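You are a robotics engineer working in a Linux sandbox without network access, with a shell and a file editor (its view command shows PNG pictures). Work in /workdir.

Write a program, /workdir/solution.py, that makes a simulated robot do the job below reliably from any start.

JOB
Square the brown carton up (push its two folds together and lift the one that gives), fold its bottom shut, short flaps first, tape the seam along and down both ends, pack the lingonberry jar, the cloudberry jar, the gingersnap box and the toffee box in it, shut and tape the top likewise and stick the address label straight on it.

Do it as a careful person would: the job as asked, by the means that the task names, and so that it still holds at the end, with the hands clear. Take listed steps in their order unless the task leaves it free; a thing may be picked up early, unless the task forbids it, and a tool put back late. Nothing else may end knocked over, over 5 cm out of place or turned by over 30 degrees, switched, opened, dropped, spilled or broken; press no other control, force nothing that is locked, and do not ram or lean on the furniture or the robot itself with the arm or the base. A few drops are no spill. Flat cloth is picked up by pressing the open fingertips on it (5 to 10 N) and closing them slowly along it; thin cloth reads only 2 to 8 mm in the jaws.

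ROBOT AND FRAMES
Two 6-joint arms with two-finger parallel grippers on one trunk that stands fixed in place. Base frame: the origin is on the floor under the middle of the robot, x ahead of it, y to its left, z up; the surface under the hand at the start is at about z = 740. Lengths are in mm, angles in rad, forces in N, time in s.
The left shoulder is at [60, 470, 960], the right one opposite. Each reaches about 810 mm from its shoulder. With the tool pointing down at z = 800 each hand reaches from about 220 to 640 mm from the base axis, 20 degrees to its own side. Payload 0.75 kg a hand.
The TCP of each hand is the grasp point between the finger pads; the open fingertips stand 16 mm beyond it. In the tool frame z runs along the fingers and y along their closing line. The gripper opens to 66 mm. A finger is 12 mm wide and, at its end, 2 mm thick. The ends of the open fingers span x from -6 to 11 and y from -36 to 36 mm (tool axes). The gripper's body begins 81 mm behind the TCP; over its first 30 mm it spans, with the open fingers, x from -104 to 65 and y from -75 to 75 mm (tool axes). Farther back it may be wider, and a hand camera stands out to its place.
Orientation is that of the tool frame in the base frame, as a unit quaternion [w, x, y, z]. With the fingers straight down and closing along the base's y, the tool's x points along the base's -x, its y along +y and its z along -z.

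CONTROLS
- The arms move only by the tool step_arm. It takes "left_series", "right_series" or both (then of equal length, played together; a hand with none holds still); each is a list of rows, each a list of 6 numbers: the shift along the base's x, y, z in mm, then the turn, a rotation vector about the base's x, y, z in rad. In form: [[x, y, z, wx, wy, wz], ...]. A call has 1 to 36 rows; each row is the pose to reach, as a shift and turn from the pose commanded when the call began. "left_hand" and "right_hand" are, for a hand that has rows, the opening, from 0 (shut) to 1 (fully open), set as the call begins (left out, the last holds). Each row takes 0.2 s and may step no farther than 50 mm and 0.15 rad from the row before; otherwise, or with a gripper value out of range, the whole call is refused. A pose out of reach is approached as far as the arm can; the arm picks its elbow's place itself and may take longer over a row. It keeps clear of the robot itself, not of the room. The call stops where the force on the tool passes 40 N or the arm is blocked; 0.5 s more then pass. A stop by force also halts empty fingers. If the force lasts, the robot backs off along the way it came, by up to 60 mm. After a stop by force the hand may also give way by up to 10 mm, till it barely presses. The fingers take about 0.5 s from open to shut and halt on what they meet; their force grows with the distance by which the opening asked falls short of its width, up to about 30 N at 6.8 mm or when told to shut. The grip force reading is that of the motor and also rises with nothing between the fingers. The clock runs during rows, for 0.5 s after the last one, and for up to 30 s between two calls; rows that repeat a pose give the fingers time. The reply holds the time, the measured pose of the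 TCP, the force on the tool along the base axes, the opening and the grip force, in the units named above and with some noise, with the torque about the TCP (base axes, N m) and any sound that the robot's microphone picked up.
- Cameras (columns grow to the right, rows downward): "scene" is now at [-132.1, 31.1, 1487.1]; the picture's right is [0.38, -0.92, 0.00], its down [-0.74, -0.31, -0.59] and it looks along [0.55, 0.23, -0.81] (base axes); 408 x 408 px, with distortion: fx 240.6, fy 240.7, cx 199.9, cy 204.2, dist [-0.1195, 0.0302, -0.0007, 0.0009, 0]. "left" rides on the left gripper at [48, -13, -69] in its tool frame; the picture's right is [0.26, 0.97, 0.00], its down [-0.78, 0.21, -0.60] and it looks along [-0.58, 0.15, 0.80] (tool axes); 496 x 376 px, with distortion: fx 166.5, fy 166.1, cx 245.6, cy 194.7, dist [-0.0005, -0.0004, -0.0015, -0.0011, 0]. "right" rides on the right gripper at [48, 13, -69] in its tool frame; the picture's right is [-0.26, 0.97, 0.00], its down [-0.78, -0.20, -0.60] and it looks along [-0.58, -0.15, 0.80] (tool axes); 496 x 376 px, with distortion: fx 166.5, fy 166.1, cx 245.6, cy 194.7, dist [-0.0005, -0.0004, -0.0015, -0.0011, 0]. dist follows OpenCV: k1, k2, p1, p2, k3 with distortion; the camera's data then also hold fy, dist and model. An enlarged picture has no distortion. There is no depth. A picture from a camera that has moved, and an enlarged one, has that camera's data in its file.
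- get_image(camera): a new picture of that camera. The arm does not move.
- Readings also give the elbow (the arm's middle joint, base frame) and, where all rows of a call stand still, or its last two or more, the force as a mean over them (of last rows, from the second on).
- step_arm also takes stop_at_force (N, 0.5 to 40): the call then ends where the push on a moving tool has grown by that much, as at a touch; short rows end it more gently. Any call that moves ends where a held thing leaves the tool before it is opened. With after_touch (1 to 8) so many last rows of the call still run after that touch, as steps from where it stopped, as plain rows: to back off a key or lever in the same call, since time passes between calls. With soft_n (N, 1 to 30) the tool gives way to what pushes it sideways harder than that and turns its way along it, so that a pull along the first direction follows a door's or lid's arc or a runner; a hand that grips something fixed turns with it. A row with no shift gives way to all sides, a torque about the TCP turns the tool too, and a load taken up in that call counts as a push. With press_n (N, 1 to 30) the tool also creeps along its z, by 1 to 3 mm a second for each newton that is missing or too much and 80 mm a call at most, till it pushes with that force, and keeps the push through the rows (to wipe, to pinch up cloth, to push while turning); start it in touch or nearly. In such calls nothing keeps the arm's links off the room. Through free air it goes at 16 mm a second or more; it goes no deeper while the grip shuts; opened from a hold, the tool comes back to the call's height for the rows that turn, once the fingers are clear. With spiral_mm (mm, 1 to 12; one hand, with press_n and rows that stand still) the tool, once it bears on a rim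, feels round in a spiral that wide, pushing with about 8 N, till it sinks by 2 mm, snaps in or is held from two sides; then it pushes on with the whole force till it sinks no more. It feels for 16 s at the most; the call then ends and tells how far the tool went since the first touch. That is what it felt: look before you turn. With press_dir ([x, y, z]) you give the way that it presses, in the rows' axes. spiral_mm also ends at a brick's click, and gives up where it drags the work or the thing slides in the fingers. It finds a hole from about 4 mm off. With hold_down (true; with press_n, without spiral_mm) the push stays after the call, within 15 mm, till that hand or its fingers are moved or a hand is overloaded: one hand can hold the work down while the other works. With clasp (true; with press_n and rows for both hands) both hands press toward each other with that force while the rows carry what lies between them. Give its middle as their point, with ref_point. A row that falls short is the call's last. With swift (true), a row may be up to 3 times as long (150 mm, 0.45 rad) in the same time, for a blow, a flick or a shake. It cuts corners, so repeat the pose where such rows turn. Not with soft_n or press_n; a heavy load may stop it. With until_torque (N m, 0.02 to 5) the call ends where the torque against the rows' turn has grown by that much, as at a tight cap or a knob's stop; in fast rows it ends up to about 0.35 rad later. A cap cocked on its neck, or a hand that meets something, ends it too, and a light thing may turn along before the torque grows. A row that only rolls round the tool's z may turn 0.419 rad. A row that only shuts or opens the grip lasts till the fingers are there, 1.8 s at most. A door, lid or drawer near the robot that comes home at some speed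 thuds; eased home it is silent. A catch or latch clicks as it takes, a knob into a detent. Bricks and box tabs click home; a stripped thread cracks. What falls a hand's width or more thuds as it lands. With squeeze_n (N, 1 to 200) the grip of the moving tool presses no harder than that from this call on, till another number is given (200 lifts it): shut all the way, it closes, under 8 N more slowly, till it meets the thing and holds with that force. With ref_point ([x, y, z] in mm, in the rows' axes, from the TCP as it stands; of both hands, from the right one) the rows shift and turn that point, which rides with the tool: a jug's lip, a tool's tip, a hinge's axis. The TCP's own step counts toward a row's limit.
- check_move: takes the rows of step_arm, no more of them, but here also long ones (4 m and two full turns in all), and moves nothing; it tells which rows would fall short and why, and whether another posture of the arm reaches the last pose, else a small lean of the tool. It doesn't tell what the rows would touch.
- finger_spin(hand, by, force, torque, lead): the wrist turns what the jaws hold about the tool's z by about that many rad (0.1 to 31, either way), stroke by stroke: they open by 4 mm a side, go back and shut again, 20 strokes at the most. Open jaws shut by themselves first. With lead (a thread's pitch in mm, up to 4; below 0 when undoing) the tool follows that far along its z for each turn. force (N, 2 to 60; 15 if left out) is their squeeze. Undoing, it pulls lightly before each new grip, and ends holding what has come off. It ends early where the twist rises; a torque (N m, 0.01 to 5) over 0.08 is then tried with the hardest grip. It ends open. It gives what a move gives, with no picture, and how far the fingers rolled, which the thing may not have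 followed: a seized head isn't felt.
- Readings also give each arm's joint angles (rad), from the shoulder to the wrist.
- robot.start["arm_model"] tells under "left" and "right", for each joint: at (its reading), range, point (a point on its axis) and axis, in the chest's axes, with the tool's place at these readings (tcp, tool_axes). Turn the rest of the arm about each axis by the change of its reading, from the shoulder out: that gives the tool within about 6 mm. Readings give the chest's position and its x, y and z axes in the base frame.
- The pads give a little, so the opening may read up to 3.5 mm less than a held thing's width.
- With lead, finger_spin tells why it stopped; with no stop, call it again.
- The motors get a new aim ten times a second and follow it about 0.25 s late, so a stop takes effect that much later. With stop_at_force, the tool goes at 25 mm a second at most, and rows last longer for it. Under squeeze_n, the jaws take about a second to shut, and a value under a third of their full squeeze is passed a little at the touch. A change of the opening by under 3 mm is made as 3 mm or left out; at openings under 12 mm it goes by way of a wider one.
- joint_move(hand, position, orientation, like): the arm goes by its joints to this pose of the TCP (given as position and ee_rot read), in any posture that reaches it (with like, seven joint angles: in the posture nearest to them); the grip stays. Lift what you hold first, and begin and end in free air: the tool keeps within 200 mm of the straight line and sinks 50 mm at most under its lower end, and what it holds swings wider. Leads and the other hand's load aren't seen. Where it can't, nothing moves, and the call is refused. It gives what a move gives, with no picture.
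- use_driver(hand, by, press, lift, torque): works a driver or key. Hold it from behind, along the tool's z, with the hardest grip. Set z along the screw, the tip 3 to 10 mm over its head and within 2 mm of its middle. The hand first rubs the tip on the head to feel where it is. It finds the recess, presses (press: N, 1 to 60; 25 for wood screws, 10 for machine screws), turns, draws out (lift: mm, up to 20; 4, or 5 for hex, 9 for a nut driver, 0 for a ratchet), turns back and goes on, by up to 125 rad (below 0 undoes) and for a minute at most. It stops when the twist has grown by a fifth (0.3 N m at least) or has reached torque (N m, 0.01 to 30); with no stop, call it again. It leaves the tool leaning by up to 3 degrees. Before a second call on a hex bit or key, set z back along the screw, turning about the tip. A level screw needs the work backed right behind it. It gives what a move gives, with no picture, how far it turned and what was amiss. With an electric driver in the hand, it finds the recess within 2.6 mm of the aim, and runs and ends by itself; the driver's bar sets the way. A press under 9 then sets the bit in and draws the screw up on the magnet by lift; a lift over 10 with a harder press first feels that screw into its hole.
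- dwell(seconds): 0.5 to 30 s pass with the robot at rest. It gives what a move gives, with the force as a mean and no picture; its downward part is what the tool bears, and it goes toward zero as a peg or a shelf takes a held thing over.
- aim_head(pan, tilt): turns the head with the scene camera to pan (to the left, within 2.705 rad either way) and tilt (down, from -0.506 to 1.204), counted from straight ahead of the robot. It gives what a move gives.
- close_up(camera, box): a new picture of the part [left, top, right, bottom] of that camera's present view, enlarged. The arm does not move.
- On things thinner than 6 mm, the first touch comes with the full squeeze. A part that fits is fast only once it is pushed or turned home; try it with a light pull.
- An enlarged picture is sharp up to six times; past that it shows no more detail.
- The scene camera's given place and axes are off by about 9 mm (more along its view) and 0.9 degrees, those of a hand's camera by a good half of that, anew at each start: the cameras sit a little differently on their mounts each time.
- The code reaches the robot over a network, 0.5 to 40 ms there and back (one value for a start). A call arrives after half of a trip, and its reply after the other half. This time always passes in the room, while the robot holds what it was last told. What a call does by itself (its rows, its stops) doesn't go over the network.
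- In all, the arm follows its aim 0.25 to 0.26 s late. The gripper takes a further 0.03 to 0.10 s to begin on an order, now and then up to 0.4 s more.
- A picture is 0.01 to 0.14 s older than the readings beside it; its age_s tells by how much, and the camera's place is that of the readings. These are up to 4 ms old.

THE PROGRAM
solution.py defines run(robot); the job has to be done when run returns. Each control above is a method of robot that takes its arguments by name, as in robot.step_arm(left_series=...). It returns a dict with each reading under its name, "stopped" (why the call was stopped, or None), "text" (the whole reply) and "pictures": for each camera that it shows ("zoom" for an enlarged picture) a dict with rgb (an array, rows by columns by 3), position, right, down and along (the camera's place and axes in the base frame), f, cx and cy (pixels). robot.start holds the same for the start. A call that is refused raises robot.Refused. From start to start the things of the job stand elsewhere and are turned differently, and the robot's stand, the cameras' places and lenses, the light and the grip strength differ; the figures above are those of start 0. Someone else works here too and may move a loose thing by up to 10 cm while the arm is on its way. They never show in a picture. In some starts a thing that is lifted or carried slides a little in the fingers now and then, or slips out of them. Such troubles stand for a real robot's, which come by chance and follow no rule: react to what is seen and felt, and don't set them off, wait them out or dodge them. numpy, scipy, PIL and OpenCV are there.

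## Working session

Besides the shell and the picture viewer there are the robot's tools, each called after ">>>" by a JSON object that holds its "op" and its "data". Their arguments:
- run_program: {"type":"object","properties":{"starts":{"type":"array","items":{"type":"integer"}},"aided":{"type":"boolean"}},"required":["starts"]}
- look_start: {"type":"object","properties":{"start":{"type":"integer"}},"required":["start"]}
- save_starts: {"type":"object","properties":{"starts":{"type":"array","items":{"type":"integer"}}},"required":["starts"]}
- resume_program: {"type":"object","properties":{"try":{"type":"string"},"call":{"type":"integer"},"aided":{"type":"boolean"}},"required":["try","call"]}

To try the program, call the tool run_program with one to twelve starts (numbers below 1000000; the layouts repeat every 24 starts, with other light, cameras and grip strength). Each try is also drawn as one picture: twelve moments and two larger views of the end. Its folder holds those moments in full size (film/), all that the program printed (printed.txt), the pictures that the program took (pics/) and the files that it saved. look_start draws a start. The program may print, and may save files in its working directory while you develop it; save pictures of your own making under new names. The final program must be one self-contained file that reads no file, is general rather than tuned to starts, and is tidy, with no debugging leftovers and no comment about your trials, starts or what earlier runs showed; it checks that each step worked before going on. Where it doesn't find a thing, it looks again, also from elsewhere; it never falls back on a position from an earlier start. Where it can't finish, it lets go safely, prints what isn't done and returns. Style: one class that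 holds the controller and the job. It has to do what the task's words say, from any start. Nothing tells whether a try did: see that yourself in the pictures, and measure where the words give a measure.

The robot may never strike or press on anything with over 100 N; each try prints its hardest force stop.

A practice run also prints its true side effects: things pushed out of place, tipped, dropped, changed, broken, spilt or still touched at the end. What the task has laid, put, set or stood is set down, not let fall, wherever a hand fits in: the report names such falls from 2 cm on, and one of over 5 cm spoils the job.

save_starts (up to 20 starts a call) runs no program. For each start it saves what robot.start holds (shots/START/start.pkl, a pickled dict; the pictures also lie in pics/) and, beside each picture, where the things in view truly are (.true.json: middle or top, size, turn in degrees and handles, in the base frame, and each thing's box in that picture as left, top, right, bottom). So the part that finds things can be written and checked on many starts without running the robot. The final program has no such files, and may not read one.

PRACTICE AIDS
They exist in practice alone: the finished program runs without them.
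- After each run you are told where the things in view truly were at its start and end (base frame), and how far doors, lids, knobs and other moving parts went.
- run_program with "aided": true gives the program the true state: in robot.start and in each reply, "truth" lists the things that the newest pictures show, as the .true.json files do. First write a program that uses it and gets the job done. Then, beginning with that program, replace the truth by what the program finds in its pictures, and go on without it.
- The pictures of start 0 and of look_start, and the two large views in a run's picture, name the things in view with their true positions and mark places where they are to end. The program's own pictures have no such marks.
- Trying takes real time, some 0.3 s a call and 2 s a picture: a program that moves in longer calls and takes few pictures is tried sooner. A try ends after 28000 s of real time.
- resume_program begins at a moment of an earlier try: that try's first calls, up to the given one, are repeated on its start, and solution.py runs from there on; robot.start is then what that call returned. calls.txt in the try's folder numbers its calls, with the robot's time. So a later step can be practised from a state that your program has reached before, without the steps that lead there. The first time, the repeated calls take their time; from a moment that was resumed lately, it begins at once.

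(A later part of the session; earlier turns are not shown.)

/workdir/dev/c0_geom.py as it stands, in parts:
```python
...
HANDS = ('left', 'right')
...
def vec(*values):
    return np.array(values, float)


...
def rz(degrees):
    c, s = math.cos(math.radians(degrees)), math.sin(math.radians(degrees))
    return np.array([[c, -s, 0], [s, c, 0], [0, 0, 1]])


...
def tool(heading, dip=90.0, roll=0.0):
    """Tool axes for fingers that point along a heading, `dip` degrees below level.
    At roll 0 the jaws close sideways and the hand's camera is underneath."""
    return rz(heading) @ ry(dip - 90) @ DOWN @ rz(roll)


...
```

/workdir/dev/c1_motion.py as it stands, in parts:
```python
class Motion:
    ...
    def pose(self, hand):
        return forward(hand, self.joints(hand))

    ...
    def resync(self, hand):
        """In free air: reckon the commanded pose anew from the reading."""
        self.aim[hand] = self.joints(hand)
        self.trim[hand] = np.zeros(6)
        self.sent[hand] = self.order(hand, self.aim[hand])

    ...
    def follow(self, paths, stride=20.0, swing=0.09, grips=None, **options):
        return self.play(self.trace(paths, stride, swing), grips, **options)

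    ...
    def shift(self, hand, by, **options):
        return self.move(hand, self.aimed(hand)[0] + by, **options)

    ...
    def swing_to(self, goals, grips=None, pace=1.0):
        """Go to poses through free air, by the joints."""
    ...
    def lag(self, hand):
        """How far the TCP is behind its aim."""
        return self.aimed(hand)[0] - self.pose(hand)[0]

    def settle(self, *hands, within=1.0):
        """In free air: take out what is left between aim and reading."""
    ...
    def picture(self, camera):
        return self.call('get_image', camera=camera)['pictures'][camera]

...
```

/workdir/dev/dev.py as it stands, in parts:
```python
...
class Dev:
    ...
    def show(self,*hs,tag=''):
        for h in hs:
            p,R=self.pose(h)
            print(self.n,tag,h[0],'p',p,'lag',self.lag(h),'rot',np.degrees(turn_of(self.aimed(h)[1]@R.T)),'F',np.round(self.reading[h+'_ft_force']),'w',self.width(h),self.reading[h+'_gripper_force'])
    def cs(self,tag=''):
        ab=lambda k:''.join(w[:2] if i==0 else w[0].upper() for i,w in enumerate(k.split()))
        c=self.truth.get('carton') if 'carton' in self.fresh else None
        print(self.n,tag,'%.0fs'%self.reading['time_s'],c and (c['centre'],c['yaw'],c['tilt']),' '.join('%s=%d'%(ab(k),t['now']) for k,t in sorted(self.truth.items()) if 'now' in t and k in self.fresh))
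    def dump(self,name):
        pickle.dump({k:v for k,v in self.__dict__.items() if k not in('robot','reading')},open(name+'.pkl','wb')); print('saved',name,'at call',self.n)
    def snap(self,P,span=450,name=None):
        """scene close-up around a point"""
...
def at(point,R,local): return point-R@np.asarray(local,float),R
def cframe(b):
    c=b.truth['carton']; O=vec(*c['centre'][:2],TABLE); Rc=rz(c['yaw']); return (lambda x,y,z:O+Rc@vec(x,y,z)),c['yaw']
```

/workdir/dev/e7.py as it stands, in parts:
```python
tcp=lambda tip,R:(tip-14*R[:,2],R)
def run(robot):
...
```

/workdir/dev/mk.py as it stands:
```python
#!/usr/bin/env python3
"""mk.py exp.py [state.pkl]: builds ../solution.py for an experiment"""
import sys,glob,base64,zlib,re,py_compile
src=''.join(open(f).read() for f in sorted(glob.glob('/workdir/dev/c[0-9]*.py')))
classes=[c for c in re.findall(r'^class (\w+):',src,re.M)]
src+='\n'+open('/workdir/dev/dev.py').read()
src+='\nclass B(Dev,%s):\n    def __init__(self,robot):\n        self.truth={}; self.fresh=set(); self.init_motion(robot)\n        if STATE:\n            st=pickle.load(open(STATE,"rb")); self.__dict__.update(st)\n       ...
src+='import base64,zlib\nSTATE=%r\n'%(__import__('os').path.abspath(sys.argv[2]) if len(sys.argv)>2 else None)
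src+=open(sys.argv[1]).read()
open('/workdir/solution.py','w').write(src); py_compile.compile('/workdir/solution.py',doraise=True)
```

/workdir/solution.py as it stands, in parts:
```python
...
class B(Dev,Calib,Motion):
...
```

View /workdir/pics/m.png

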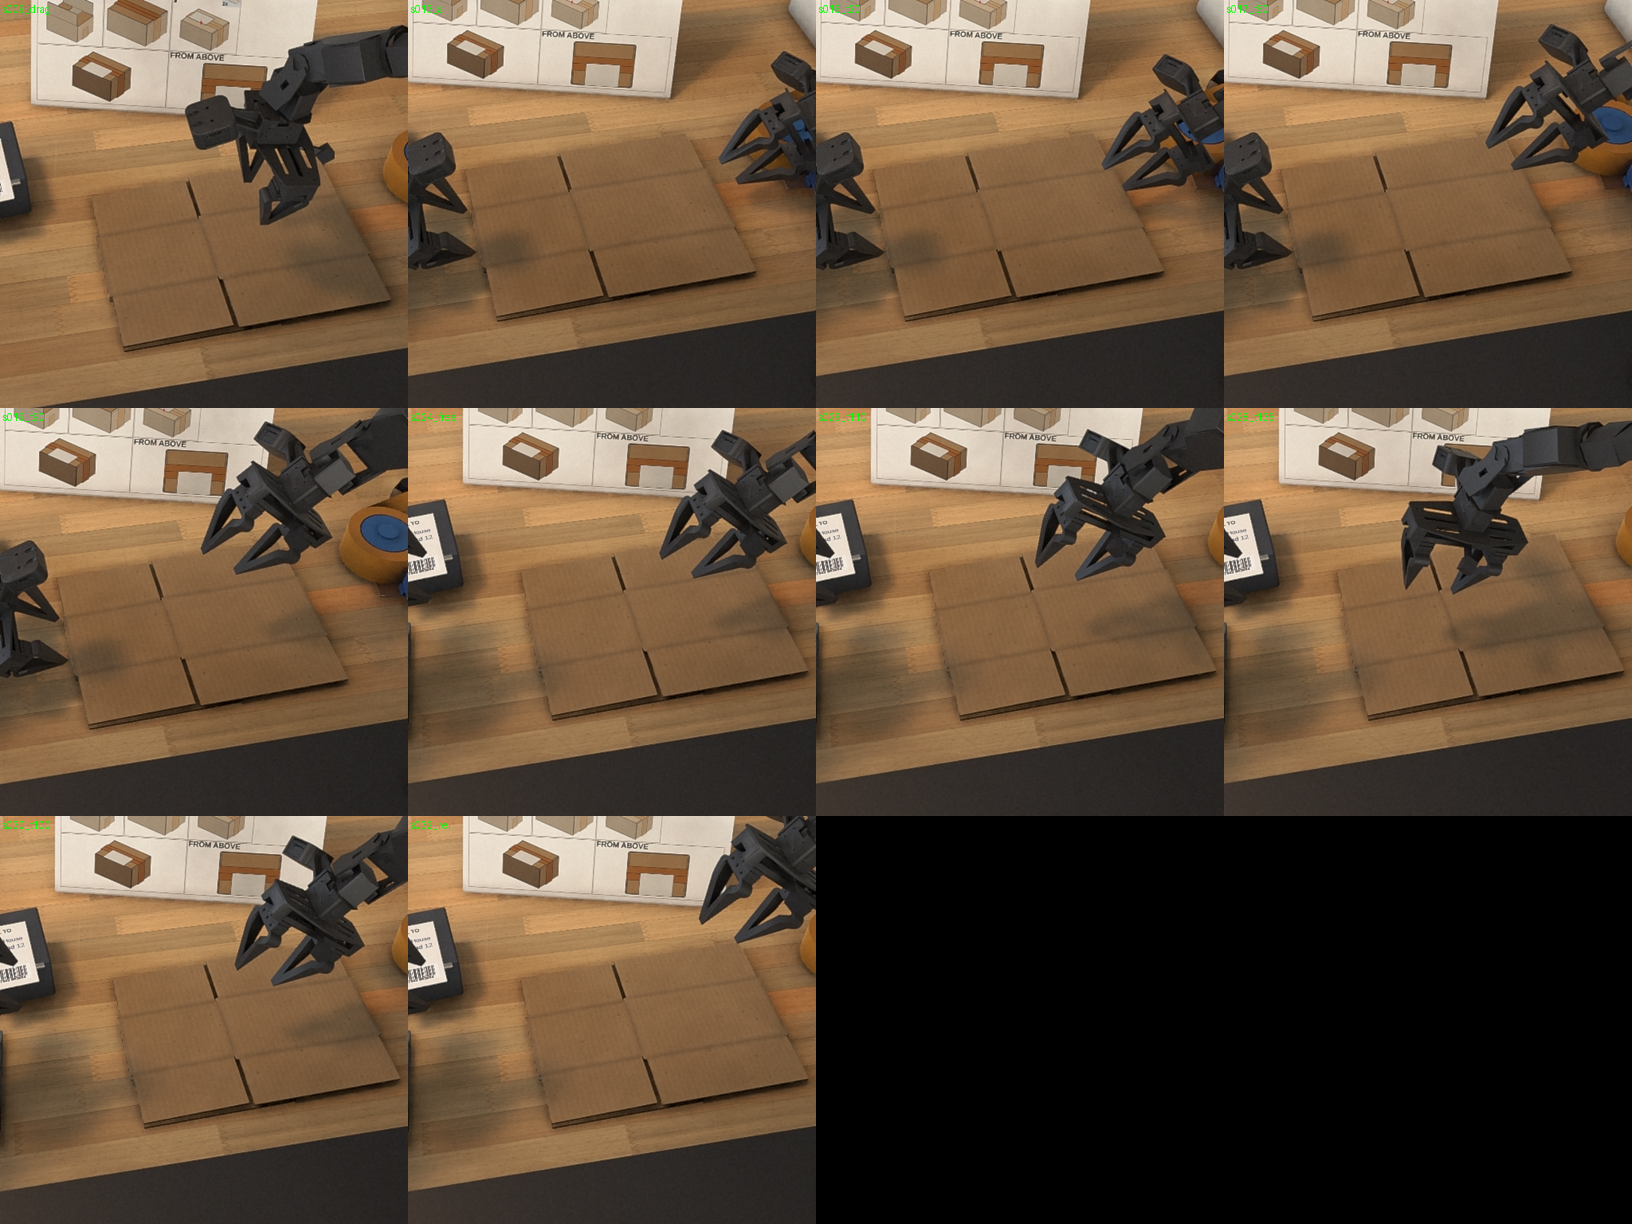

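```bash
cd /workdir/dev; cp ../runs/016_start8/drag.pkl drag16.pkl; sed -i 's/tcp=lambda tip,R:(tip-14\*R/tcp=lambda tip,R:(tip-16*R/' dev.py; cat > e9.py <<'E'
def run(robot):
    b=B(robot); b.picture('scene')
    W,yaw=cframe(b)
    L=lambda x,z,dip:at(W(x,0,z),tool(yaw,dip),(9,0,15))
    def Rr(x,z,dip): return at(W(x,0,z),tool(yaw+180,dip,90),(0,-33*sg,15))
    sg=1 if tool(yaw+180,35,90)[2,1]>0 else -1
    def arc(t,s,dip,dx,i=0):
        c,n=math.cos(math.radians(t)),math.sin(math.radians(t))
        return Rr(dx+100+(140-s)*c+(4-i)*n,4+(140-s)*n-(4-i)*c,dip)
    b.swing_to({'left':L(-125,120,70),'right':Rr(262,120,65)},{'left':66,'right':66})
    b.follow({'left':[L(-122,15,70)],'right':[Rr(256,15,65)]}); b.settle(*HANDS)
    b.follow({'left':[L(-122,1.5,70),L(-112,1.5,70)],'right':[Rr(254,2,65),Rr(235,2,65)]},stride=6); b.show(*HANDS)
    b.snap(W(70,0,50),520,'a'); b.cs()
    dx=lambda t:50*(1-math.cos(math.radians(t)))
    for t0,t1 in ((5,20),(20,50),(50,90)):
        T=np.linspace(t0,t1,5)
        b.follow({'right':[arc(t,5+t*.2,65-t*20/90,dx(t)) for t in T],'left':[L(dx(t)-112,1.5,70-t*28/90) for t in T]},stride=8); b.show(*HANDS)
        b.snap(W(70,0,50),520,'t%d'%t1); b.cs()
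    b.follow({'right':[arc(90,42,45,50)]},stride=8); b.show(*HANDS); b.picture('scene'); b.cs()
    b.follow({'right':[arc(90,46,45,50)]},stride=8); b.show(*HANDS)
    b.dump('sq')
    b.follow({'left':[L(-100,30,42),L(-200,150,42)]}); b.snap(W(0,0,50),520,'free'); b.cs()
    V=lambda t,d=0:arc(t,33/math.sin(math.radians(t/2))+d,t/2,50)
    for t0,t1 in ((90,110),(110,135),(135,100)):
        b.follow({'right':[V(t) for t in np.linspace(t0,t1,5)[1:]]},stride=8); b.show('right')
        b.snap(W(0,0,50),520,'t%d'%t1); b.cs()
    b.shift('right',rz(yaw)@vec(60,0,70)); b.snap(W(0,0,50),520,'rel'); b.cs()
    b.dump('rel')
E
python3 mk.py e9.py drag16.pkl && python3 mock.py 8
```

```text
mock ok, 31 s
```

>>> {"op": "resume_program", "data": {"try": "016_start8", "call": 9, "aided": true}}

```text
start 8: the program ran to its end; ended at 45 s after 27 calls; force stops 0; side effects: none; picture: runs/017_start8/film.png
truly, at the start (base frame, mm): brown carton middle [442.0, -133.0, 742.0], turned -89.0 degrees; lingonberry jar middle [321.0, 153.0, 781.0], turned 87.0 degrees; brown carton inside top [398.0, -134.0, 813.0], turned -89.0 degrees; cloudberry jar middle [327.0, 263.0, 781.0], turned 87.0 degrees; gingersnap box middle [408.0, 148.0, 768.0], turned 87.0 degrees; toffee box middle [414.0, 258.0, 765.0], turned 87.0 degrees; address label middle [518.0, 76.0, 815.0], turned -84.0 degrees; preserve board middle [366.0, 206.0, 744.0], turned 87.0 degrees; label feeder middle [544.0, 79.0, 777.0], turned -84.0 degrees; brown carton left bottom flap middle [360.0, -105.0, 748.0], turned to 0.0 degrees (shut 90.0, open 0.0); brown carton front bottom flap middle [356.0, -135.0, 742.0], turned to 0.0 degrees (shut 90.0, open 0.0); brown carton back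 bottom flap middle [359.0, -275.0, 751.0], turned to 0.0 degrees (shut 90.0, open 0.0); brown carton left wall middle [442.0, -103.0, 748.0], turned to 2.0 degrees (shut 90.0, open 0.0); brown carton back wall middle [445.0, -273.0, 751.0], turned to 178.0 degrees (shut 90.0, open 0.0); brown carton left top flap middle [524.0, -102.0, 748.0], turned to 0.0 degrees (shut 90.0, open 0.0); brown carton front top flap middle [529.0, -132.0, 742.0], turned to 0.0 degrees (shut 90.0, open 0.0)
truly, at the end (base frame, mm): brown carton middle [395.0, -84.0, 742.0], turned -91.0 degrees; lingonberry jar middle [321.0, 153.0, 781.0], turned 87.0 degrees; brown carton inside top [350.0, -83.0, 813.0], turned -91.0 degrees; cloudberry jar middle [327.0, 263.0, 781.0], turned 87.0 degrees; gingersnap box middle [408.0, 148.0, 768.0], turned 87.0 degrees; toffee box middle [414.0, 258.0, 765.0], turned 87.0 degrees; address label middle [518.0, 77.0, 815.0], turned -84.0 degrees; brown carton left wall middle [396.0, -54.0, 748.0], turned to 2.0 degrees (shut 90.0, open 0.0); brown carton left bottom flap middle [313.0, -52.0, 749.0], turned to -1.1 degrees (shut 90.0, open 0.0); brown carton left top flap middle [478.0, -56.0, 749.0], turned to -1.0 degrees (shut 90.0, open 0.0); label feeder middle [544.0, 79.0, 777.0], turned -84.0 degrees; brown carton front bottom flap middle [309.0, -82.0, 743.0], turned to 1.2 degrees (shut 90.0, open 0.0); brown carton right wall middle [392.0, -254.0, 744.0], turned to 2.0 degrees (shut 90.0, open 0.0); brown carton front top flap middle [481.0, -86.0, 742.0], turned to 1.2 degrees (shut 90.0, open 0.0); brown carton back wall middle [392.0, -224.0, 751.0], turned to 178.0 degrees (shut 90.0, open 0.0); brown carton right top flap middle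 [474.0, -256.0, 744.0], turned to 0.2 degrees (shut 90.0, open 0.0)
truly, parts that move: brown carton left bottom flap turns from 90 (shut) to 0 (open) degrees: 0 at the start, -1.1 to 0 on the way, -1.1 at the end; brown carton front bottom flap turns from 90 (shut) to 0 (open) degrees: 0 at the start, 0 to 1.2 on the way, 1.2 at the end; brown carton back bottom flap turns from 90 (shut) to 0 (open) degrees: 0 at the start, 0 to 0 on the way, 0 at the end; brown carton left wall turns from 90 (shut) to 0 (open) degrees: 2 at the start, 2 to 2.1 on the way, 2 at the end; brown carton back wall turns from 90 (shut) to 0 (open) degrees: 178 at the start, 178 to 178 on the way, 178 at the end; brown carton left top flap turns from 90 (shut) to 0 (open) degrees: 0 at the start, -1 to 1.4 on the way, -1 at the end; brown carton front top flap turns from 90 (shut) to 0 (open) degrees: 0 at the start, -1 to 1.2 on the way, 1.2 at the end; brown carton back top flap turns from 90 (shut) to 0 (open) degrees: 0 at the start, 0 to 0.2 on the way, 0.2 at the end
 lag [-2.8 -2.  -0.8] rot [-0.1  0.1  0. ] F [-10.  18.   6.] w 65.9 0.0
16  r p [ 403.2 -380.7  770.3] lag [-0.8  1.4 -0.8] rot [-0.  -0.1  0.4] F [ 5. -2.  1.] w 65.9 0.0
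17  24s ([395.0, -168.0, 742.0], -88.0, 0) baBF=0 baTF=0 baW=178 frBF=0 frTF=0 leBF=0 leTF=0 leW=2
18  l p [395.9 -55.6 759.1] lag [-4.6 -4.9 -0.1] rot [-0.8 -0.1 -0.1] F [ 9. -9. -2.] w 65.9 0.0
18  r p [ 404.2 -378.8  811.5] lag [-2.   4.8  2.9] rot [ 0.7 -0.2  0.4] F [-3. -5. -8.] w 65.9 0.3
19  27s ([396.0, -167.0, 754.0], -88.0, 6) baBF=0 baTF=0 baW=178 frBF=0 frTF=0 leBF=0 leTF=0 leW=2
20  l p [396.  -71.6 763.3] lag [-4.3 -0.9 -4.4] rot [ 0.   0.4 -0.3] F [ 4. -3.  0.] w 65.9 0.0
20  r p [ 403.  -353.4  866.7] lag [-1.6  2.1  2. ] rot [ 0.4 -0.1  0.6] F [ 4. -1. -6.] w 65.9 0.1
21  30s ([397.0, -180.0, 783.0], -88.0, 20) baBF=0 baTF=0 baW=178 frBF=0 frTF=0 leBF=0 leTF=0 leW=2
22  l p [400.1 -95.9 760.2] lag [-7.4 -5.  -1.9] rot [-0.3  0.5  0.1] F [-7. 19. 13.] w 65.9 0.0
22  r p [ 404.3 -320.3  894.3] lag [-4.4 11.1  0.6] rot [1.2 0.6 0.8] F [  4. -15.  10.] w 65.9 0.0
23  32s ([400.0, -197.0, 792.0], -88.0, 31) baBF=0 baTF=0 baW=178 frBF=0 frTF=0 leBF=0 leTF=0 leW=2
24  l p [401.1 -95.9 760.5] lag [-8.4 -5.  -2.3] rot [-0.2  0.4 -0.2] F [-6. 19. 14.] w 65.9 0.1
24  r p [ 409.7 -328.6  880.8] lag [-9.8 19.4 -4.8] rot [1.6 1.9 1.6] F [  3. -27.  19.] w 65.9 0.1
25  33s ([401.0, -198.0, 788.0], -88.0, 28) baBF=0 baTF=0 baW=178 frBF=0 frTF=0 leBF=0 leTF=0 leW=2
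26  l p [401.1 -95.9 760.5] lag [-8.4 -5.  -2.3] rot [-0.2  0.4 -0.2] F [-8. 23. 15.] w 65.9 0.1
26  r p [ 410.4 -330.4  876.8] lag [-10.5  21.2  -4.8] rot [1.6 2.1 1.8] F [  4. -28.  20.] w 65.9 0.2
saved sq at call 26
28  36s ([398.0, -176.0, 784.0], -89.0, 25) baBF=0 baTF=0 baW=178 frBF=0 frTF=0 leBF=0 leTF=0 leW=2
29  r p [ 397.1 -269.8  865.7] lag [1.5 0.6 4.6] rot [ 0.3 -0.4  0.1] F [-1. -1. -7.] w 65.9 0.0
30  39s ([398.0, -129.0, 786.0], -89.0, 26) baBF=0 baTF=0 baW=178 frBF=0 frTF=0 leBF=0 leTF=0 leW=2 riBF=0
31  r p [ 400.  -229.7  852.4] lag [-3.1  7.4 -5.4] rot [-0.8 -0.1  0.9] F [-19. -24.  18.] w 66.2 0.5
32  41s ([396.0, -76.0, 783.0], -90.0, 25) baBF=0 baTF=0 baW=178 frBF=0 frTF=0 leBF=0 leTF=0 leW=2 riBF=0
33  r p [ 399.4 -288.8  869.9] lag [-0.1 -0.6  2.9] rot [0.6 0.  0. ] F [3. 1. 2.] w 65.9 0.1
34  44s ([396.0, -83.0, 770.0], -90.0, 16) baBF=0 baTF=0 baW=178 frBF=0 frTF=-1 leBF=0 leTF=1 leW=2
36  45s ([395.0, -84.0, 742.0], -91.0, 0) baTF=0 baW=178 frBF=1 frTF=1 leBF=-1 leTF=-1 leW=2
saved rel at call 36
```

```bash
cd /workdir/dev; python3 mont.py L 5 340 's[0-9]*.png'; head -6 $(ls -d ../runs/* | tail -1)/printed.txt
```

```text
(1700, 680) 9
16  l p [394.  -57.4 759.5] lag [-2.8 -2.  -0.8] rot [-0.1  0.1  0. ] F [-10.  18.   6.] w 65.9 0.0
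16  r p [ 403.2 -380.7  770.3] lag [-0.8  1.4 -0.8] rot [-0.  -0.1  0.4] F [ 5. -2.  1.] w 65.9 0.0
17  24s ([395.0, -168.0, 742.0], -88.0, 0) baBF=0 baTF=0 baW=178 frBF=0 frTF=0 leBF=0 leTF=0 leW=2
18  l p [395.9 -55.6 759.1] lag [-4.6 -4.9 -0.1] rot [-0.8 -0.1 -0.1] F [ 9. -9. -2.] w 65.9 0.0
18  r p [ 404.2 -378.8  811.5] lag [-2.   4.8  2.9] rot [ 0.7 -0.2  0.4] F [-3. -5. -8.] w 65.9 0.3
19  27s ([396.0, -167.0, 754.0], -88.0, 6) baBF=0 baTF=0 baW=178 frBF=0 frTF=0 leBF=0 leTF=0 leW=2
```

View /workdir/pics/m.png

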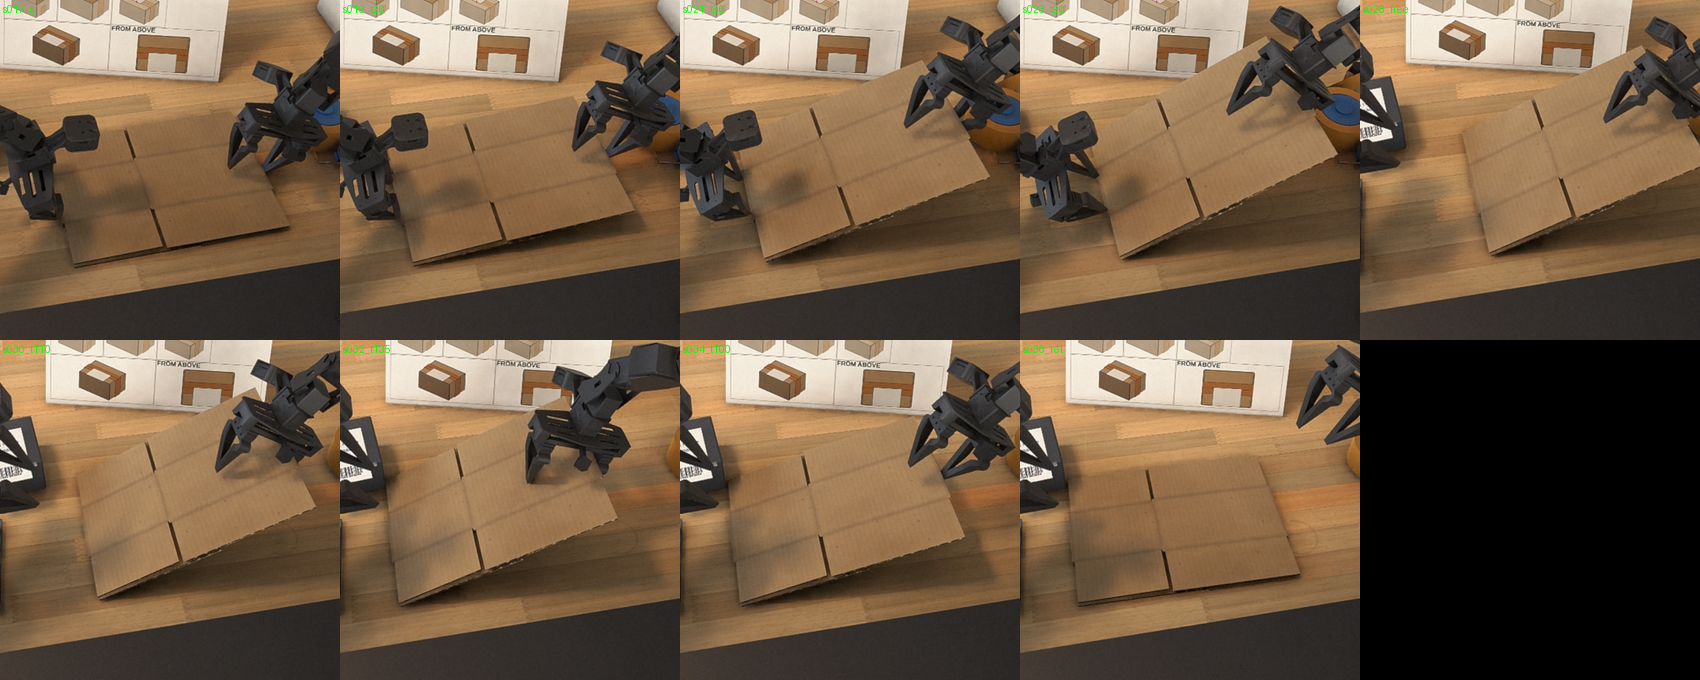

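```bash
cd /workdir/dev; cat > e9.py <<'E'
def run(robot):
    b=B(robot); b.picture('scene')
    W,yaw=cframe(b)
    L=lambda x,z,dip:at(W(x,0,z),tool(yaw,dip),(9,0,15))
    def Rr(x,z,dip): return at(W(x,0,z),tool(yaw+180,dip,90),(0,-33*sg,15))
    sg=1 if tool(yaw+180,35,90)[2,1]>0 else -1
    def arc(t,s,dip,dx,i=0):
        c,n=math.cos(math.radians(t)),math.sin(math.radians(t))
        return Rr(dx+100+(140-s)*c+(4-i)*n,4+(140-s)*n-(4-i)*c,dip)
    b.swing_to({'left':L(-125,120,70),'right':Rr(262,120,72)},{'left':66,'right':66})
    b.follow({'left':[L(-122,15,70)],'right':[Rr(256,15,72)]}); b.settle(*HANDS)
    b.follow({'left':[L(-122,2.5,70),L(-112,2.5,70)],'right':[Rr(254,1.5,72),Rr(235,1.5,72)]},stride=6); b.show(*HANDS)
    b.follow({'right':[Rr(233,20,72)]},stride=4); b.show(*HANDS); b.picture('scene'); b.cs()
    for k in range(1,7):
        b.follow({'right':[Rr(233-2*k,20,72)],'left':[L(-112+2*k,2.5,70)]},stride=4); b.show(*HANDS); b.picture('scene'); b.cs()
        if b.truth['left wall']['now']>4: break
    b.snap(W(70,0,50),520,'a'); b.cs()
    dx=lambda t:50*(1-math.cos(math.radians(t)))
    for t0,t1 in ((12,30),(30,50),(50,90)):
        T=np.linspace(t0,t1,5)
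        i=lambda t:np.interp(t,[12,35],[2*k,0])
        b.follow({'right':[arc(t,np.interp(t,[12,50,90],[7,8,20]),np.interp(t,[12,50,90],[72,66,45]),dx(t)-i(t)) for t in T],'left':[L(dx(t)-112+i(t),2.5,70-t*28/90) for t in T]},stride=8); b.show(*HANDS)
        b.snap(W(70,0,50),520,'t%d'%t1); b.cs()
    b.follow({'right':[arc(90,42,45,50)]},stride=8); b.show(*HANDS); b.picture('scene'); b.cs()
    b.follow({'right':[arc(90,46,45,50)]},stride=8); b.show(*HANDS)
    b.dump('sq')
    b.follow({'left':[L(-100,30,42),L(-200,150,42)]}); b.snap(W(0,0,50),520,'free'); b.cs()
    V=lambda t,d=0:arc(t,33/math.sin(math.radians(t/2))+d,t/2,50)
    for t0,t1 in ((90,110),(110,135),(135,100)):
        b.follow({'right':[V(t) for t in np.linspace(t0,t1,5)[1:]]},stride=8); b.show('right')
        b.snap(W(0,0,50),520,'t%d'%t1); b.cs()
    b.shift('right',rz(yaw)@vec(60,0,70)); b.snap(W(0,0,50),520,'rel'); b.cs()
    b.dump('rel')
E
python3 mk.py e9.py drag16.pkl && python3 mock.py 8
```

```text
mock ok, 37 s
```

>>> {"op": "resume_program", "data": {"try": "016_start8", "call": 9, "aided": true}}

```text
start 8: the program ran to its end; ended at 53 s after 41 calls; force stops 2, the hardest at 40 N; side effects: none; picture: runs/018_start8/film.png
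truly, at the start (base frame, mm): brown carton middle [442.0, -133.0, 742.0], turned -89.0 degrees; lingonberry jar middle [321.0, 153.0, 781.0], turned 87.0 degrees; brown carton inside top [398.0, -134.0, 813.0], turned -89.0 degrees; cloudberry jar middle [327.0, 263.0, 781.0], turned 87.0 degrees; gingersnap box middle [408.0, 148.0, 768.0], turned 87.0 degrees; toffee box middle [414.0, 258.0, 765.0], turned 87.0 degrees; address label middle [518.0, 76.0, 815.0], turned -84.0 degrees; preserve board middle [366.0, 206.0, 744.0], turned 87.0 degrees; label feeder middle [544.0, 79.0, 777.0], turned -84.0 degrees; brown carton left bottom flap middle [360.0, -105.0, 748.0], turned to 0.0 degrees (shut 90.0, open 0.0); brown carton front bottom flap middle [356.0, -135.0, 742.0], turned to 0.0 degrees (shut 90.0, open 0.0); brown carton back bottom flap middle [359.0, -275.0, 751.0], turned to 0.0 degrees (shut 90.0, open 0.0); brown carton left wall middle [442.0, -103.0, 748.0], turned to 2.0 degrees (shut 90.0, open 0.0); brown carton back wall middle [445.0, -273.0, 751.0], turned to 178.0 degrees (shut 90.0, open 0.0); brown carton left top flap middle [524.0, -102.0, 748.0], turned to 0.0 degrees (shut 90.0, open 0.0); brown carton front top flap middle [529.0, -132.0, 742.0], turned to 0.0 degrees (shut 90.0, open 0.0)
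truly, at the end (base frame, mm): brown carton middle [393.0, -82.0, 742.0], turned -91.0 degrees; lingonberry jar middle [321.0, 153.0, 781.0], turned 87.0 degrees; brown carton inside top [349.0, -81.0, 813.0], turned -91.0 degrees; cloudberry jar middle [327.0, 263.0, 781.0], turned 87.0 degrees; gingersnap box middle [408.0, 148.0, 768.0], turned 87.0 degrees; toffee box middle [414.0, 258.0, 765.0], turned 87.0 degrees; address label middle [518.0, 77.0, 815.0], turned -84.0 degrees; brown carton left wall middle [394.0, -52.0, 750.0], turned to 3.3 degrees (shut 90.0, open 0.0); brown carton left bottom flap middle [311.0, -50.0, 750.0], turned to 0.1 degrees (shut 90.0, open 0.0); brown carton left top flap middle [476.0, -54.0, 750.0], turned to 0.3 degrees (shut 90.0, open 0.0); label feeder middle [544.0, 79.0, 777.0], turned -84.0 degrees; brown carton right wall middle [389.0, -252.0, 746.0], turned to 3.3 degrees (shut 90.0, open 0.0); brown carton front bottom flap middle [307.0, -80.0, 742.0], turned to 0.3 degrees (shut 90.0, open 0.0); brown carton back wall middle [390.0, -222.0, 754.0], turned to 176.7 degrees (shut 90.0, open 0.0); brown carton front top flap middle [479.0, -84.0, 742.0], turned to 0.1 degrees (shut 90.0, open 0.0); brown carton right top flap middle [471.0, -254.0, 746.0], turned to 0.0 degrees (shut 90.0, open 0.0)
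truly, parts that move: brown carton left bottom flap turns from 90 (shut) to 0 (open) degrees: 0 at the start, 0 to 0.1 on the way, 0.1 at the end; brown carton front bottom flap turns from 90 (shut) to 0 (open) degrees: 0 at the start, 0 to 0.3 on the way, 0.3 at the end; brown carton back bottom flap turns from 90 (shut) to 0 (open) degrees: 0 at the start, 0 to 0 on the way, 0 at the end; brown carton left wall turns from 90 (shut) to 0 (open) degrees: 2 at the start, 2 to 22 on the way, 3.3 at the end; brown carton back wall turns from 90 (shut) to 0 (open) degrees: 178 at the start, 158 to 178 on the way, 176.7 at the end; brown carton left top flap turns from 90 (shut) to 0 (open) degrees: 0 at the start, 0 to 1.5 on the way, 0.3 at the end; brown carton front top flap turns from 90 (shut) to 0 (open) degrees: 0 at the start, -1 to 0.1 on the way, 0.1 at the end; brown carton back top flap turns from 90 (shut) to 0 (open) degrees: 0 at the start, 0 to 0.2 on the way, 0.2 at the end
.] rot [0. 0. 0.] F [ 2. -0.  2.] w 65.9 0.0
30  32s ([404.0, -171.0, 749.0], -89.0, 3) baBF=0 baTF=0 baW=177 frBF=0 frTF=0 leBF=0 leTF=0 leW=2
31  32s ([404.0, -171.0, 749.0], -89.0, 3) baBF=0 baTF=0 baW=177 frBF=0 frTF=0 leBF=0 leTF=0 leW=2
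32  l p [400.7 -57.6 760.2] lag [-9.3 -8.3 -0.2] rot [-0.9  0.4  0.1] F [16. -9. -9.] w 65.9 0.0
32  r p [ 406.7 -372.3  835.2] lag [-4.9  9.1 -2.6] rot [1.  0.9 0.4] F [-2. -9. -7.] w 65.9 0.2
33  34s ([402.0, -168.0, 763.0], -89.0, 11) baBF=0 baTF=0 baW=177 frBF=0 frTF=0 leBF=0 leTF=0 leW=2
34  l p [396.1 -70.9 764.8] lag [-4.4 -1.6 -4.9] rot [-0.1  0.2 -0.8] F [10. -9. -5.] w 65.9 0.0
34  r p [ 404.2 -351.   872. ] lag [-2.9  1.4 -2.4] rot [0.3 0.7 0.4] F [-1. -2. -8.] w 65.9 0.2
35  37s ([399.0, -178.0, 788.0], -88.0, 22) baBF=0 baTF=0 baW=177 frBF=0 frTF=0 leBF=0 leTF=0 leW=2 riBF=0
36  l p [399.5 -93.7 758.4] lag [-6.8 -7.2  0.9] rot [-0.8  0.6 -0.5] F [-10.  23.   6.] w 65.9 0.0
36  r p [ 407.  -317.4  905.2] lag [-7.1  8.2 -7.3] rot [1.  1.5 1. ] F [ 3. -9. 10.] w 65.9 0.4
37  39s ([402.0, -196.0, 799.0], -88.0, 31) baBF=0 baTF=0 baW=177 frBF=0 frTF=0 leBF=0 leTF=0 leW=2 riBF=0
38  l p [401.  -93.9 759.6] lag [-8.3 -7.  -0.4] rot [-0.5  0.4 -0.8] F [-10.  24.   5.] w 65.9 0.1
38  r p [ 413.3 -328.7  886.8] lag [-13.4  19.5 -10.8] rot [1.3 2.9 2.3] F [  5. -25.  19.] w 65.9 0.1
39  40s ([403.0, -199.0, 793.0], -88.0, 28) baBF=0 baTF=0 baW=177 frBF=0 frTF=0 leBF=0 leTF=0 leW=2 riBF=0
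40  l p [400.4 -94.  759.1] lag [-7.8 -6.9  0.1] rot [-0.4  0.4 -0.6] F [-11.  24.   5.] w 65.9 0.0
40  r p [ 412.  -326.1  879.7] lag [-12.1  16.9  -7.8] rot [1.1 2.3 2.2] F [  6. -21.  12.] w 65.9 0.1
saved sq at call 40
  >> 41 heard: thud
42  44s ([394.0, -154.0, 775.0], -87.0, 19) baBF=0 baTF=0 baW=169 frBF=0 frTF=0 leTF=0 leW=10 riBF=0
43  r p [ 400.4 -269.9  871.7] lag [-1.9  0.8 -1.4] rot [0.2 0.3 0.4] F [-2. -1. -7.] w 65.9 0.1
44  46s ([395.0, -113.0, 776.0], -88.0, 20) baBF=0 baTF=0 baW=169 frBF=0 frTF=0 leBF=0 leTF=0 leW=10 riBF=0
45  r p [ 402.7 -229.2  855.1] lag [-5.8  6.9 -8.1] rot [-0.2  0.5  1.5] F [-14. -18.  11.] w 66.2 0.3
46  48s None baBF=0 baTF=0 baW=178 frBF=0 frTF=0 leBF=0 leTF=1 leW=2 riBF=0
47  r p [ 401.2 -288.6  875.7] lag [-2.  -0.8 -2.9] rot [0.5 0.6 0.6] F [4. 1. 3.] w 65.9 0.1
48  51s ([394.0, -81.0, 768.0], -91.0, 15) baBF=0 baTF=0 baW=173 frBF=0 frTF=-1 leBF=0 leTF=1 leW=6 riBF=0
50  53s ([393.0, -82.0, 742.0], -91.0, 0) baTF=0 baW=176 frBF=0 frTF=0 leBF=0 leTF=0 leW=3 riBF=0
saved rel at call 50
```

```bash
cd /workdir/dev; python3 mont.py L 5 340 's[0-9]*.png'; head -22 $(ls -d ../runs/* | tail -1)/printed.txt | cut -c1-130
```

```text
(1700, 680) 9
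16  l p [392.8 -58.5 759.3] lag [-1.6 -0.9  0.4] rot [-0.3  0.  -0.3] F [-11.  18.   4.] w 65.9 0.1
16  r p [ 403.8 -390.1  766.4] lag [-1.5 14.  -0.4] rot [ 0.6 -0.3  2. ] F [-14. -18.  21.] w 65.9 0.1
17  l p [392.9 -58.6 759.5] lag [-1.7 -0.8  0.2] rot [-0.3  0.  -0.3] F [-10.  16.   6.] w 65.9 0.1
17  r p [ 402.2 -377.8  781.2] lag [-0.   3.7  3.3] rot [ 0.4 -0.6  0.2] F [-2. -4. -9.] w 65.9 0.1
18  26s ([395.0, -169.0, 746.0], -88.0, 2) baBF=0 baTF=0 baW=178 frBF=0 frTF=0 leBF=0 leTF=0 leW=2
19  l p [393.  -58.4 758.9] lag [-1.7 -3.   0.8] rot [-0.5 -0.  -0.1] F [-14.  22.   6.] w 65.9 0.0
19  r p [ 403.  -377.3  781.8] lag [-0.9  5.1  2.7] rot [ 0.5 -0.5  0.2] F [-2. -7. -8.] w 65.9 0.3
20  26s ([396.0, -168.0, 746.0], -88.0, 3) baBF=0 baTF=0 baW=178 frBF=0 frTF=0 leBF=0 leTF=0 leW=2
21  l p [394.  -59.  759.7] lag [-2.6 -4.4 -0.1] rot [-0.7  0.1  0. ] F [-14.  25.   8.] w 65.9 0.1
21  r p [ 403.8 -377.4  782.1] lag [-1.8  7.3  2.4] rot [ 0.5 -0.4  0.3] F [-3. -8. -5.] w 65.9 0.3
22  27s ([396.0, -169.0, 746.0], -88.0, 3) baBF=0 baTF=0 baW=178 frBF=0 frTF=0 leBF=0 leTF=0 leW=2
23  l p [395.3 -59.8 759. ] lag [-3.9 -5.6  0.7] rot [-1.   0.1 -0.1] F [-16.  29.  10.] w 65.9 0.2
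23  r p [ 405.1 -377.9  781.9] lag [-3.1  9.8  2.6] rot [ 0.7 -0.1  0.5] F [ -3. -12.  -2.] w 65.9 0.8
24  28s ([398.0, -169.0, 746.0], -88.0, 3) baBF=0 baTF=0 baW=178 frBF=0 frTF=0 leBF=0 leTF=0 leW=2
25  l p [397.6 -60.1 759.8] lag [-6.1 -7.3 -0.2] rot [-1.2  0.1 -0.2] F [-17.  33.  11.] w 65.9 0.0
25  r p [ 406.4 -378.5  781.7] lag [-4.5 12.4  2.8] rot [0.9 0.3 0.5] F [ -0. -14.  -3.] w 65.9 0.1
26  29s ([399.0, -170.0, 746.0], -88.0, 3) baBF=0 baTF=0 baW=177 frBF=0 frTF=0 leBF=0 leTF=0 leW=2
STOP 27 stopped in row 1 (left hand): the force on the tool passed its limit at 40 N (the readings are from after the stop); the c
27  l p [397.8 -60.3 759.2] lag [0. 0. 0.] rot [0. 0. 0.] F [-2.  3.  3.] w 65.9 0.1
27  r p [ 408.6 -378.5  782.8] lag [0. 0. 0.] rot [0. 0. 0.] F [ 0. -0.  1.] w 65.9 0.0
28  30s ([401.0, -170.0, 746.0], -88.0, 3) baBF=0 baTF=0 baW=177 frBF=0 frTF=0 leBF=0 leTF=0 leW=2
STOP 29 stopped in row 5 (left hand): the force on the tool passed its limit at 40 N (the readings are from after the stop); the c
```

View /workdir/pics/m.png

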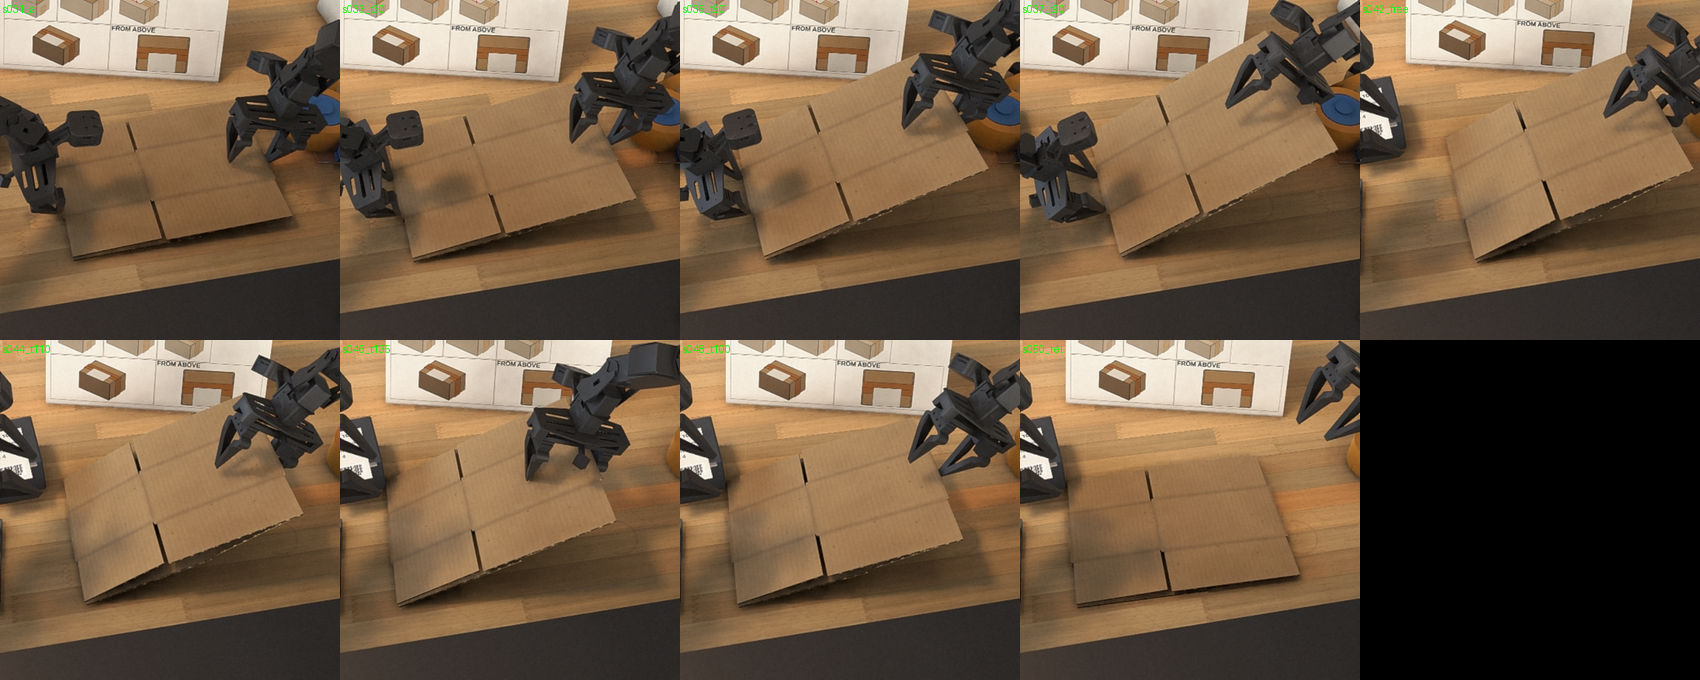

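```bash
cd /workdir/dev; cat > e10.py <<'E'
def run(robot):
    b=B(robot)
    for dl,a,dr,c in ((62,-1,55,9),(62,-1,55,12),(62,-1,55,6.5),(45,-1,55,9),(80,0,55,9)):
        b.picture('scene'); W,yaw=cframe(b)
        RL,RR=tool(yaw,dl),tool(yaw+180,dr)
        fwd=lambda d:10*math.sin(math.radians(d))
        L=lambda x,z:at(W(x-fwd(dl),0,z),RL,(8,0,14))
        Rr=lambda x,z:at(W(x,0,z),RR,(-2,0,14))
        if b.pose('left')[0][2]>850: b.swing_to({'left':L(-115,100),'right':Rr(255,100)},{'left':66,'right':66})
        b.follow({'left':[L(-113,12)],'right':[Rr(252,20)]})
        b.follow({'left':[L(-113,a),L(-105,a)],'right':[Rr(250,c),Rr(246,c)]},stride=6); b.settle('right',within=.6); b.show(*HANDS)
        b.follow({'left':[L(-99,a)],'right':[Rr(237,c)]},stride=3)
        b.follow({'right':[Rr(236,c+22)]},stride=4)
        print('try',dl,a,dr,c)
        for k in range(0,7):
            ok=b.follow({'right':[Rr(236-3*k,c+22)],'left':[L(-99+k,a)]},stride=4); b.picture('scene')
            print('  ',k,'lag',b.lag('left'),b.lag('right'),'F',b.reading['left_ft_force'][1],b.reading['right_ft_force'][1],'t',b.truth['left wall']['now'],b.truth['carton']['centre'][2])
            if b.truth['left wall']['now']>5 or not ok: break
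        b.show(*HANDS)
        b.follow({'right':[Rr(238,c+10),Rr(242,c+2),Rr(255,c+2),Rr(255,20)],'left':[L(-100,a),L(-103,a),L(-112,a+3),L(-113,15)]},stride=6)
        b.resync('left'); b.resync('right')
        b.picture('scene'); b.cs()
        if b.truth['left wall']['now']>2.3:
            b.follow({'right':[Rr(255,50),Rr(120,50),Rr(120,10),Rr(120,50),Rr(255,50)]})
            b.picture('scene'); print(b.truth['left wall']['now'])
E
python3 mk.py e10.py drag16.pkl && python3 mock.py 8
```

```text
.9] [ 3.2 -1.1 -3.2] F 0.0 -0.6 t 2.0 742.0
   3 lag [ 2.8  0.3 19.9] [ 3.2 -1.2 -3.2] F 0.0 -0.6 t 2.0 742.0
   4 lag [ 2.8  0.3 19.9] [ 3.1 -1.2 -3.2] F 0.0 -0.6 t 2.0 742.0
   5 lag [ 2.9  0.3 19.8] [ 3.1 -1.3 -3.2] F 0.0 -0.6 t 2.0 742.0
   6 lag [ 2.9  0.3 19.8] [ 3.1 -1.4 -3.3] F 0.0 -0.6 t 2.0 742.0
104  l p [437.3 -29.  734.8] lag [ 2.9  0.3 19.8] rot [-1.  -0.8  0.6] F [ 0.  0. -0.] w 66.0 0.0
104  r p [ 442.9 -359.2  784.6] lag [ 3.1 -1.4 -3.3] rot [-0.1  0.2  0.1] F [ 0. -1.  1.] w 66.0 0.1
106  68s ([442.0, -133.0, 742.0], -89.0, 0) baBF=0 baW=178 frBF=0 frTF=0 leBF=0 leTF=0 leW=2
Traceback (most recent call last):
  File "/workdir/dev/mock.py", line 45, in <module>
    with contextlib.redirect_stdout(o): g['run'](m)
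                                        ~~~~~~~~^^^
  File "/workdir/solution.py", line 554, in run
    b.follow({'left':[L(-113,a),L(-105,a)],'right':[Rr(250,c),Rr(246,c)]},stride=6); b.settle('right',within=.6); b.show(*HANDS)
    ~~~~~~~~^^^^^^^^^^^^^^^^^^^^^^^^^^^^^^^^^^^^^^^^^^^^^^^^^^^^^^^^^^^^^^^^^^^^^^^
  File "/workdir/solution.py", line 283, in follow
    return self.play(self.trace(paths, stride, swing), grips, **options)
                     ~~~~~~~~~~^^^^^^^^^^^^^^^^^^^^^^
  File "/workdir/solution.py", line 276, in trace
    raise Failed(f'the {h} hand cannot reach {np.round(goal[h][0])}')
<run_path>.Failed: the left hand cannot reach [440. -16. 755.]
```

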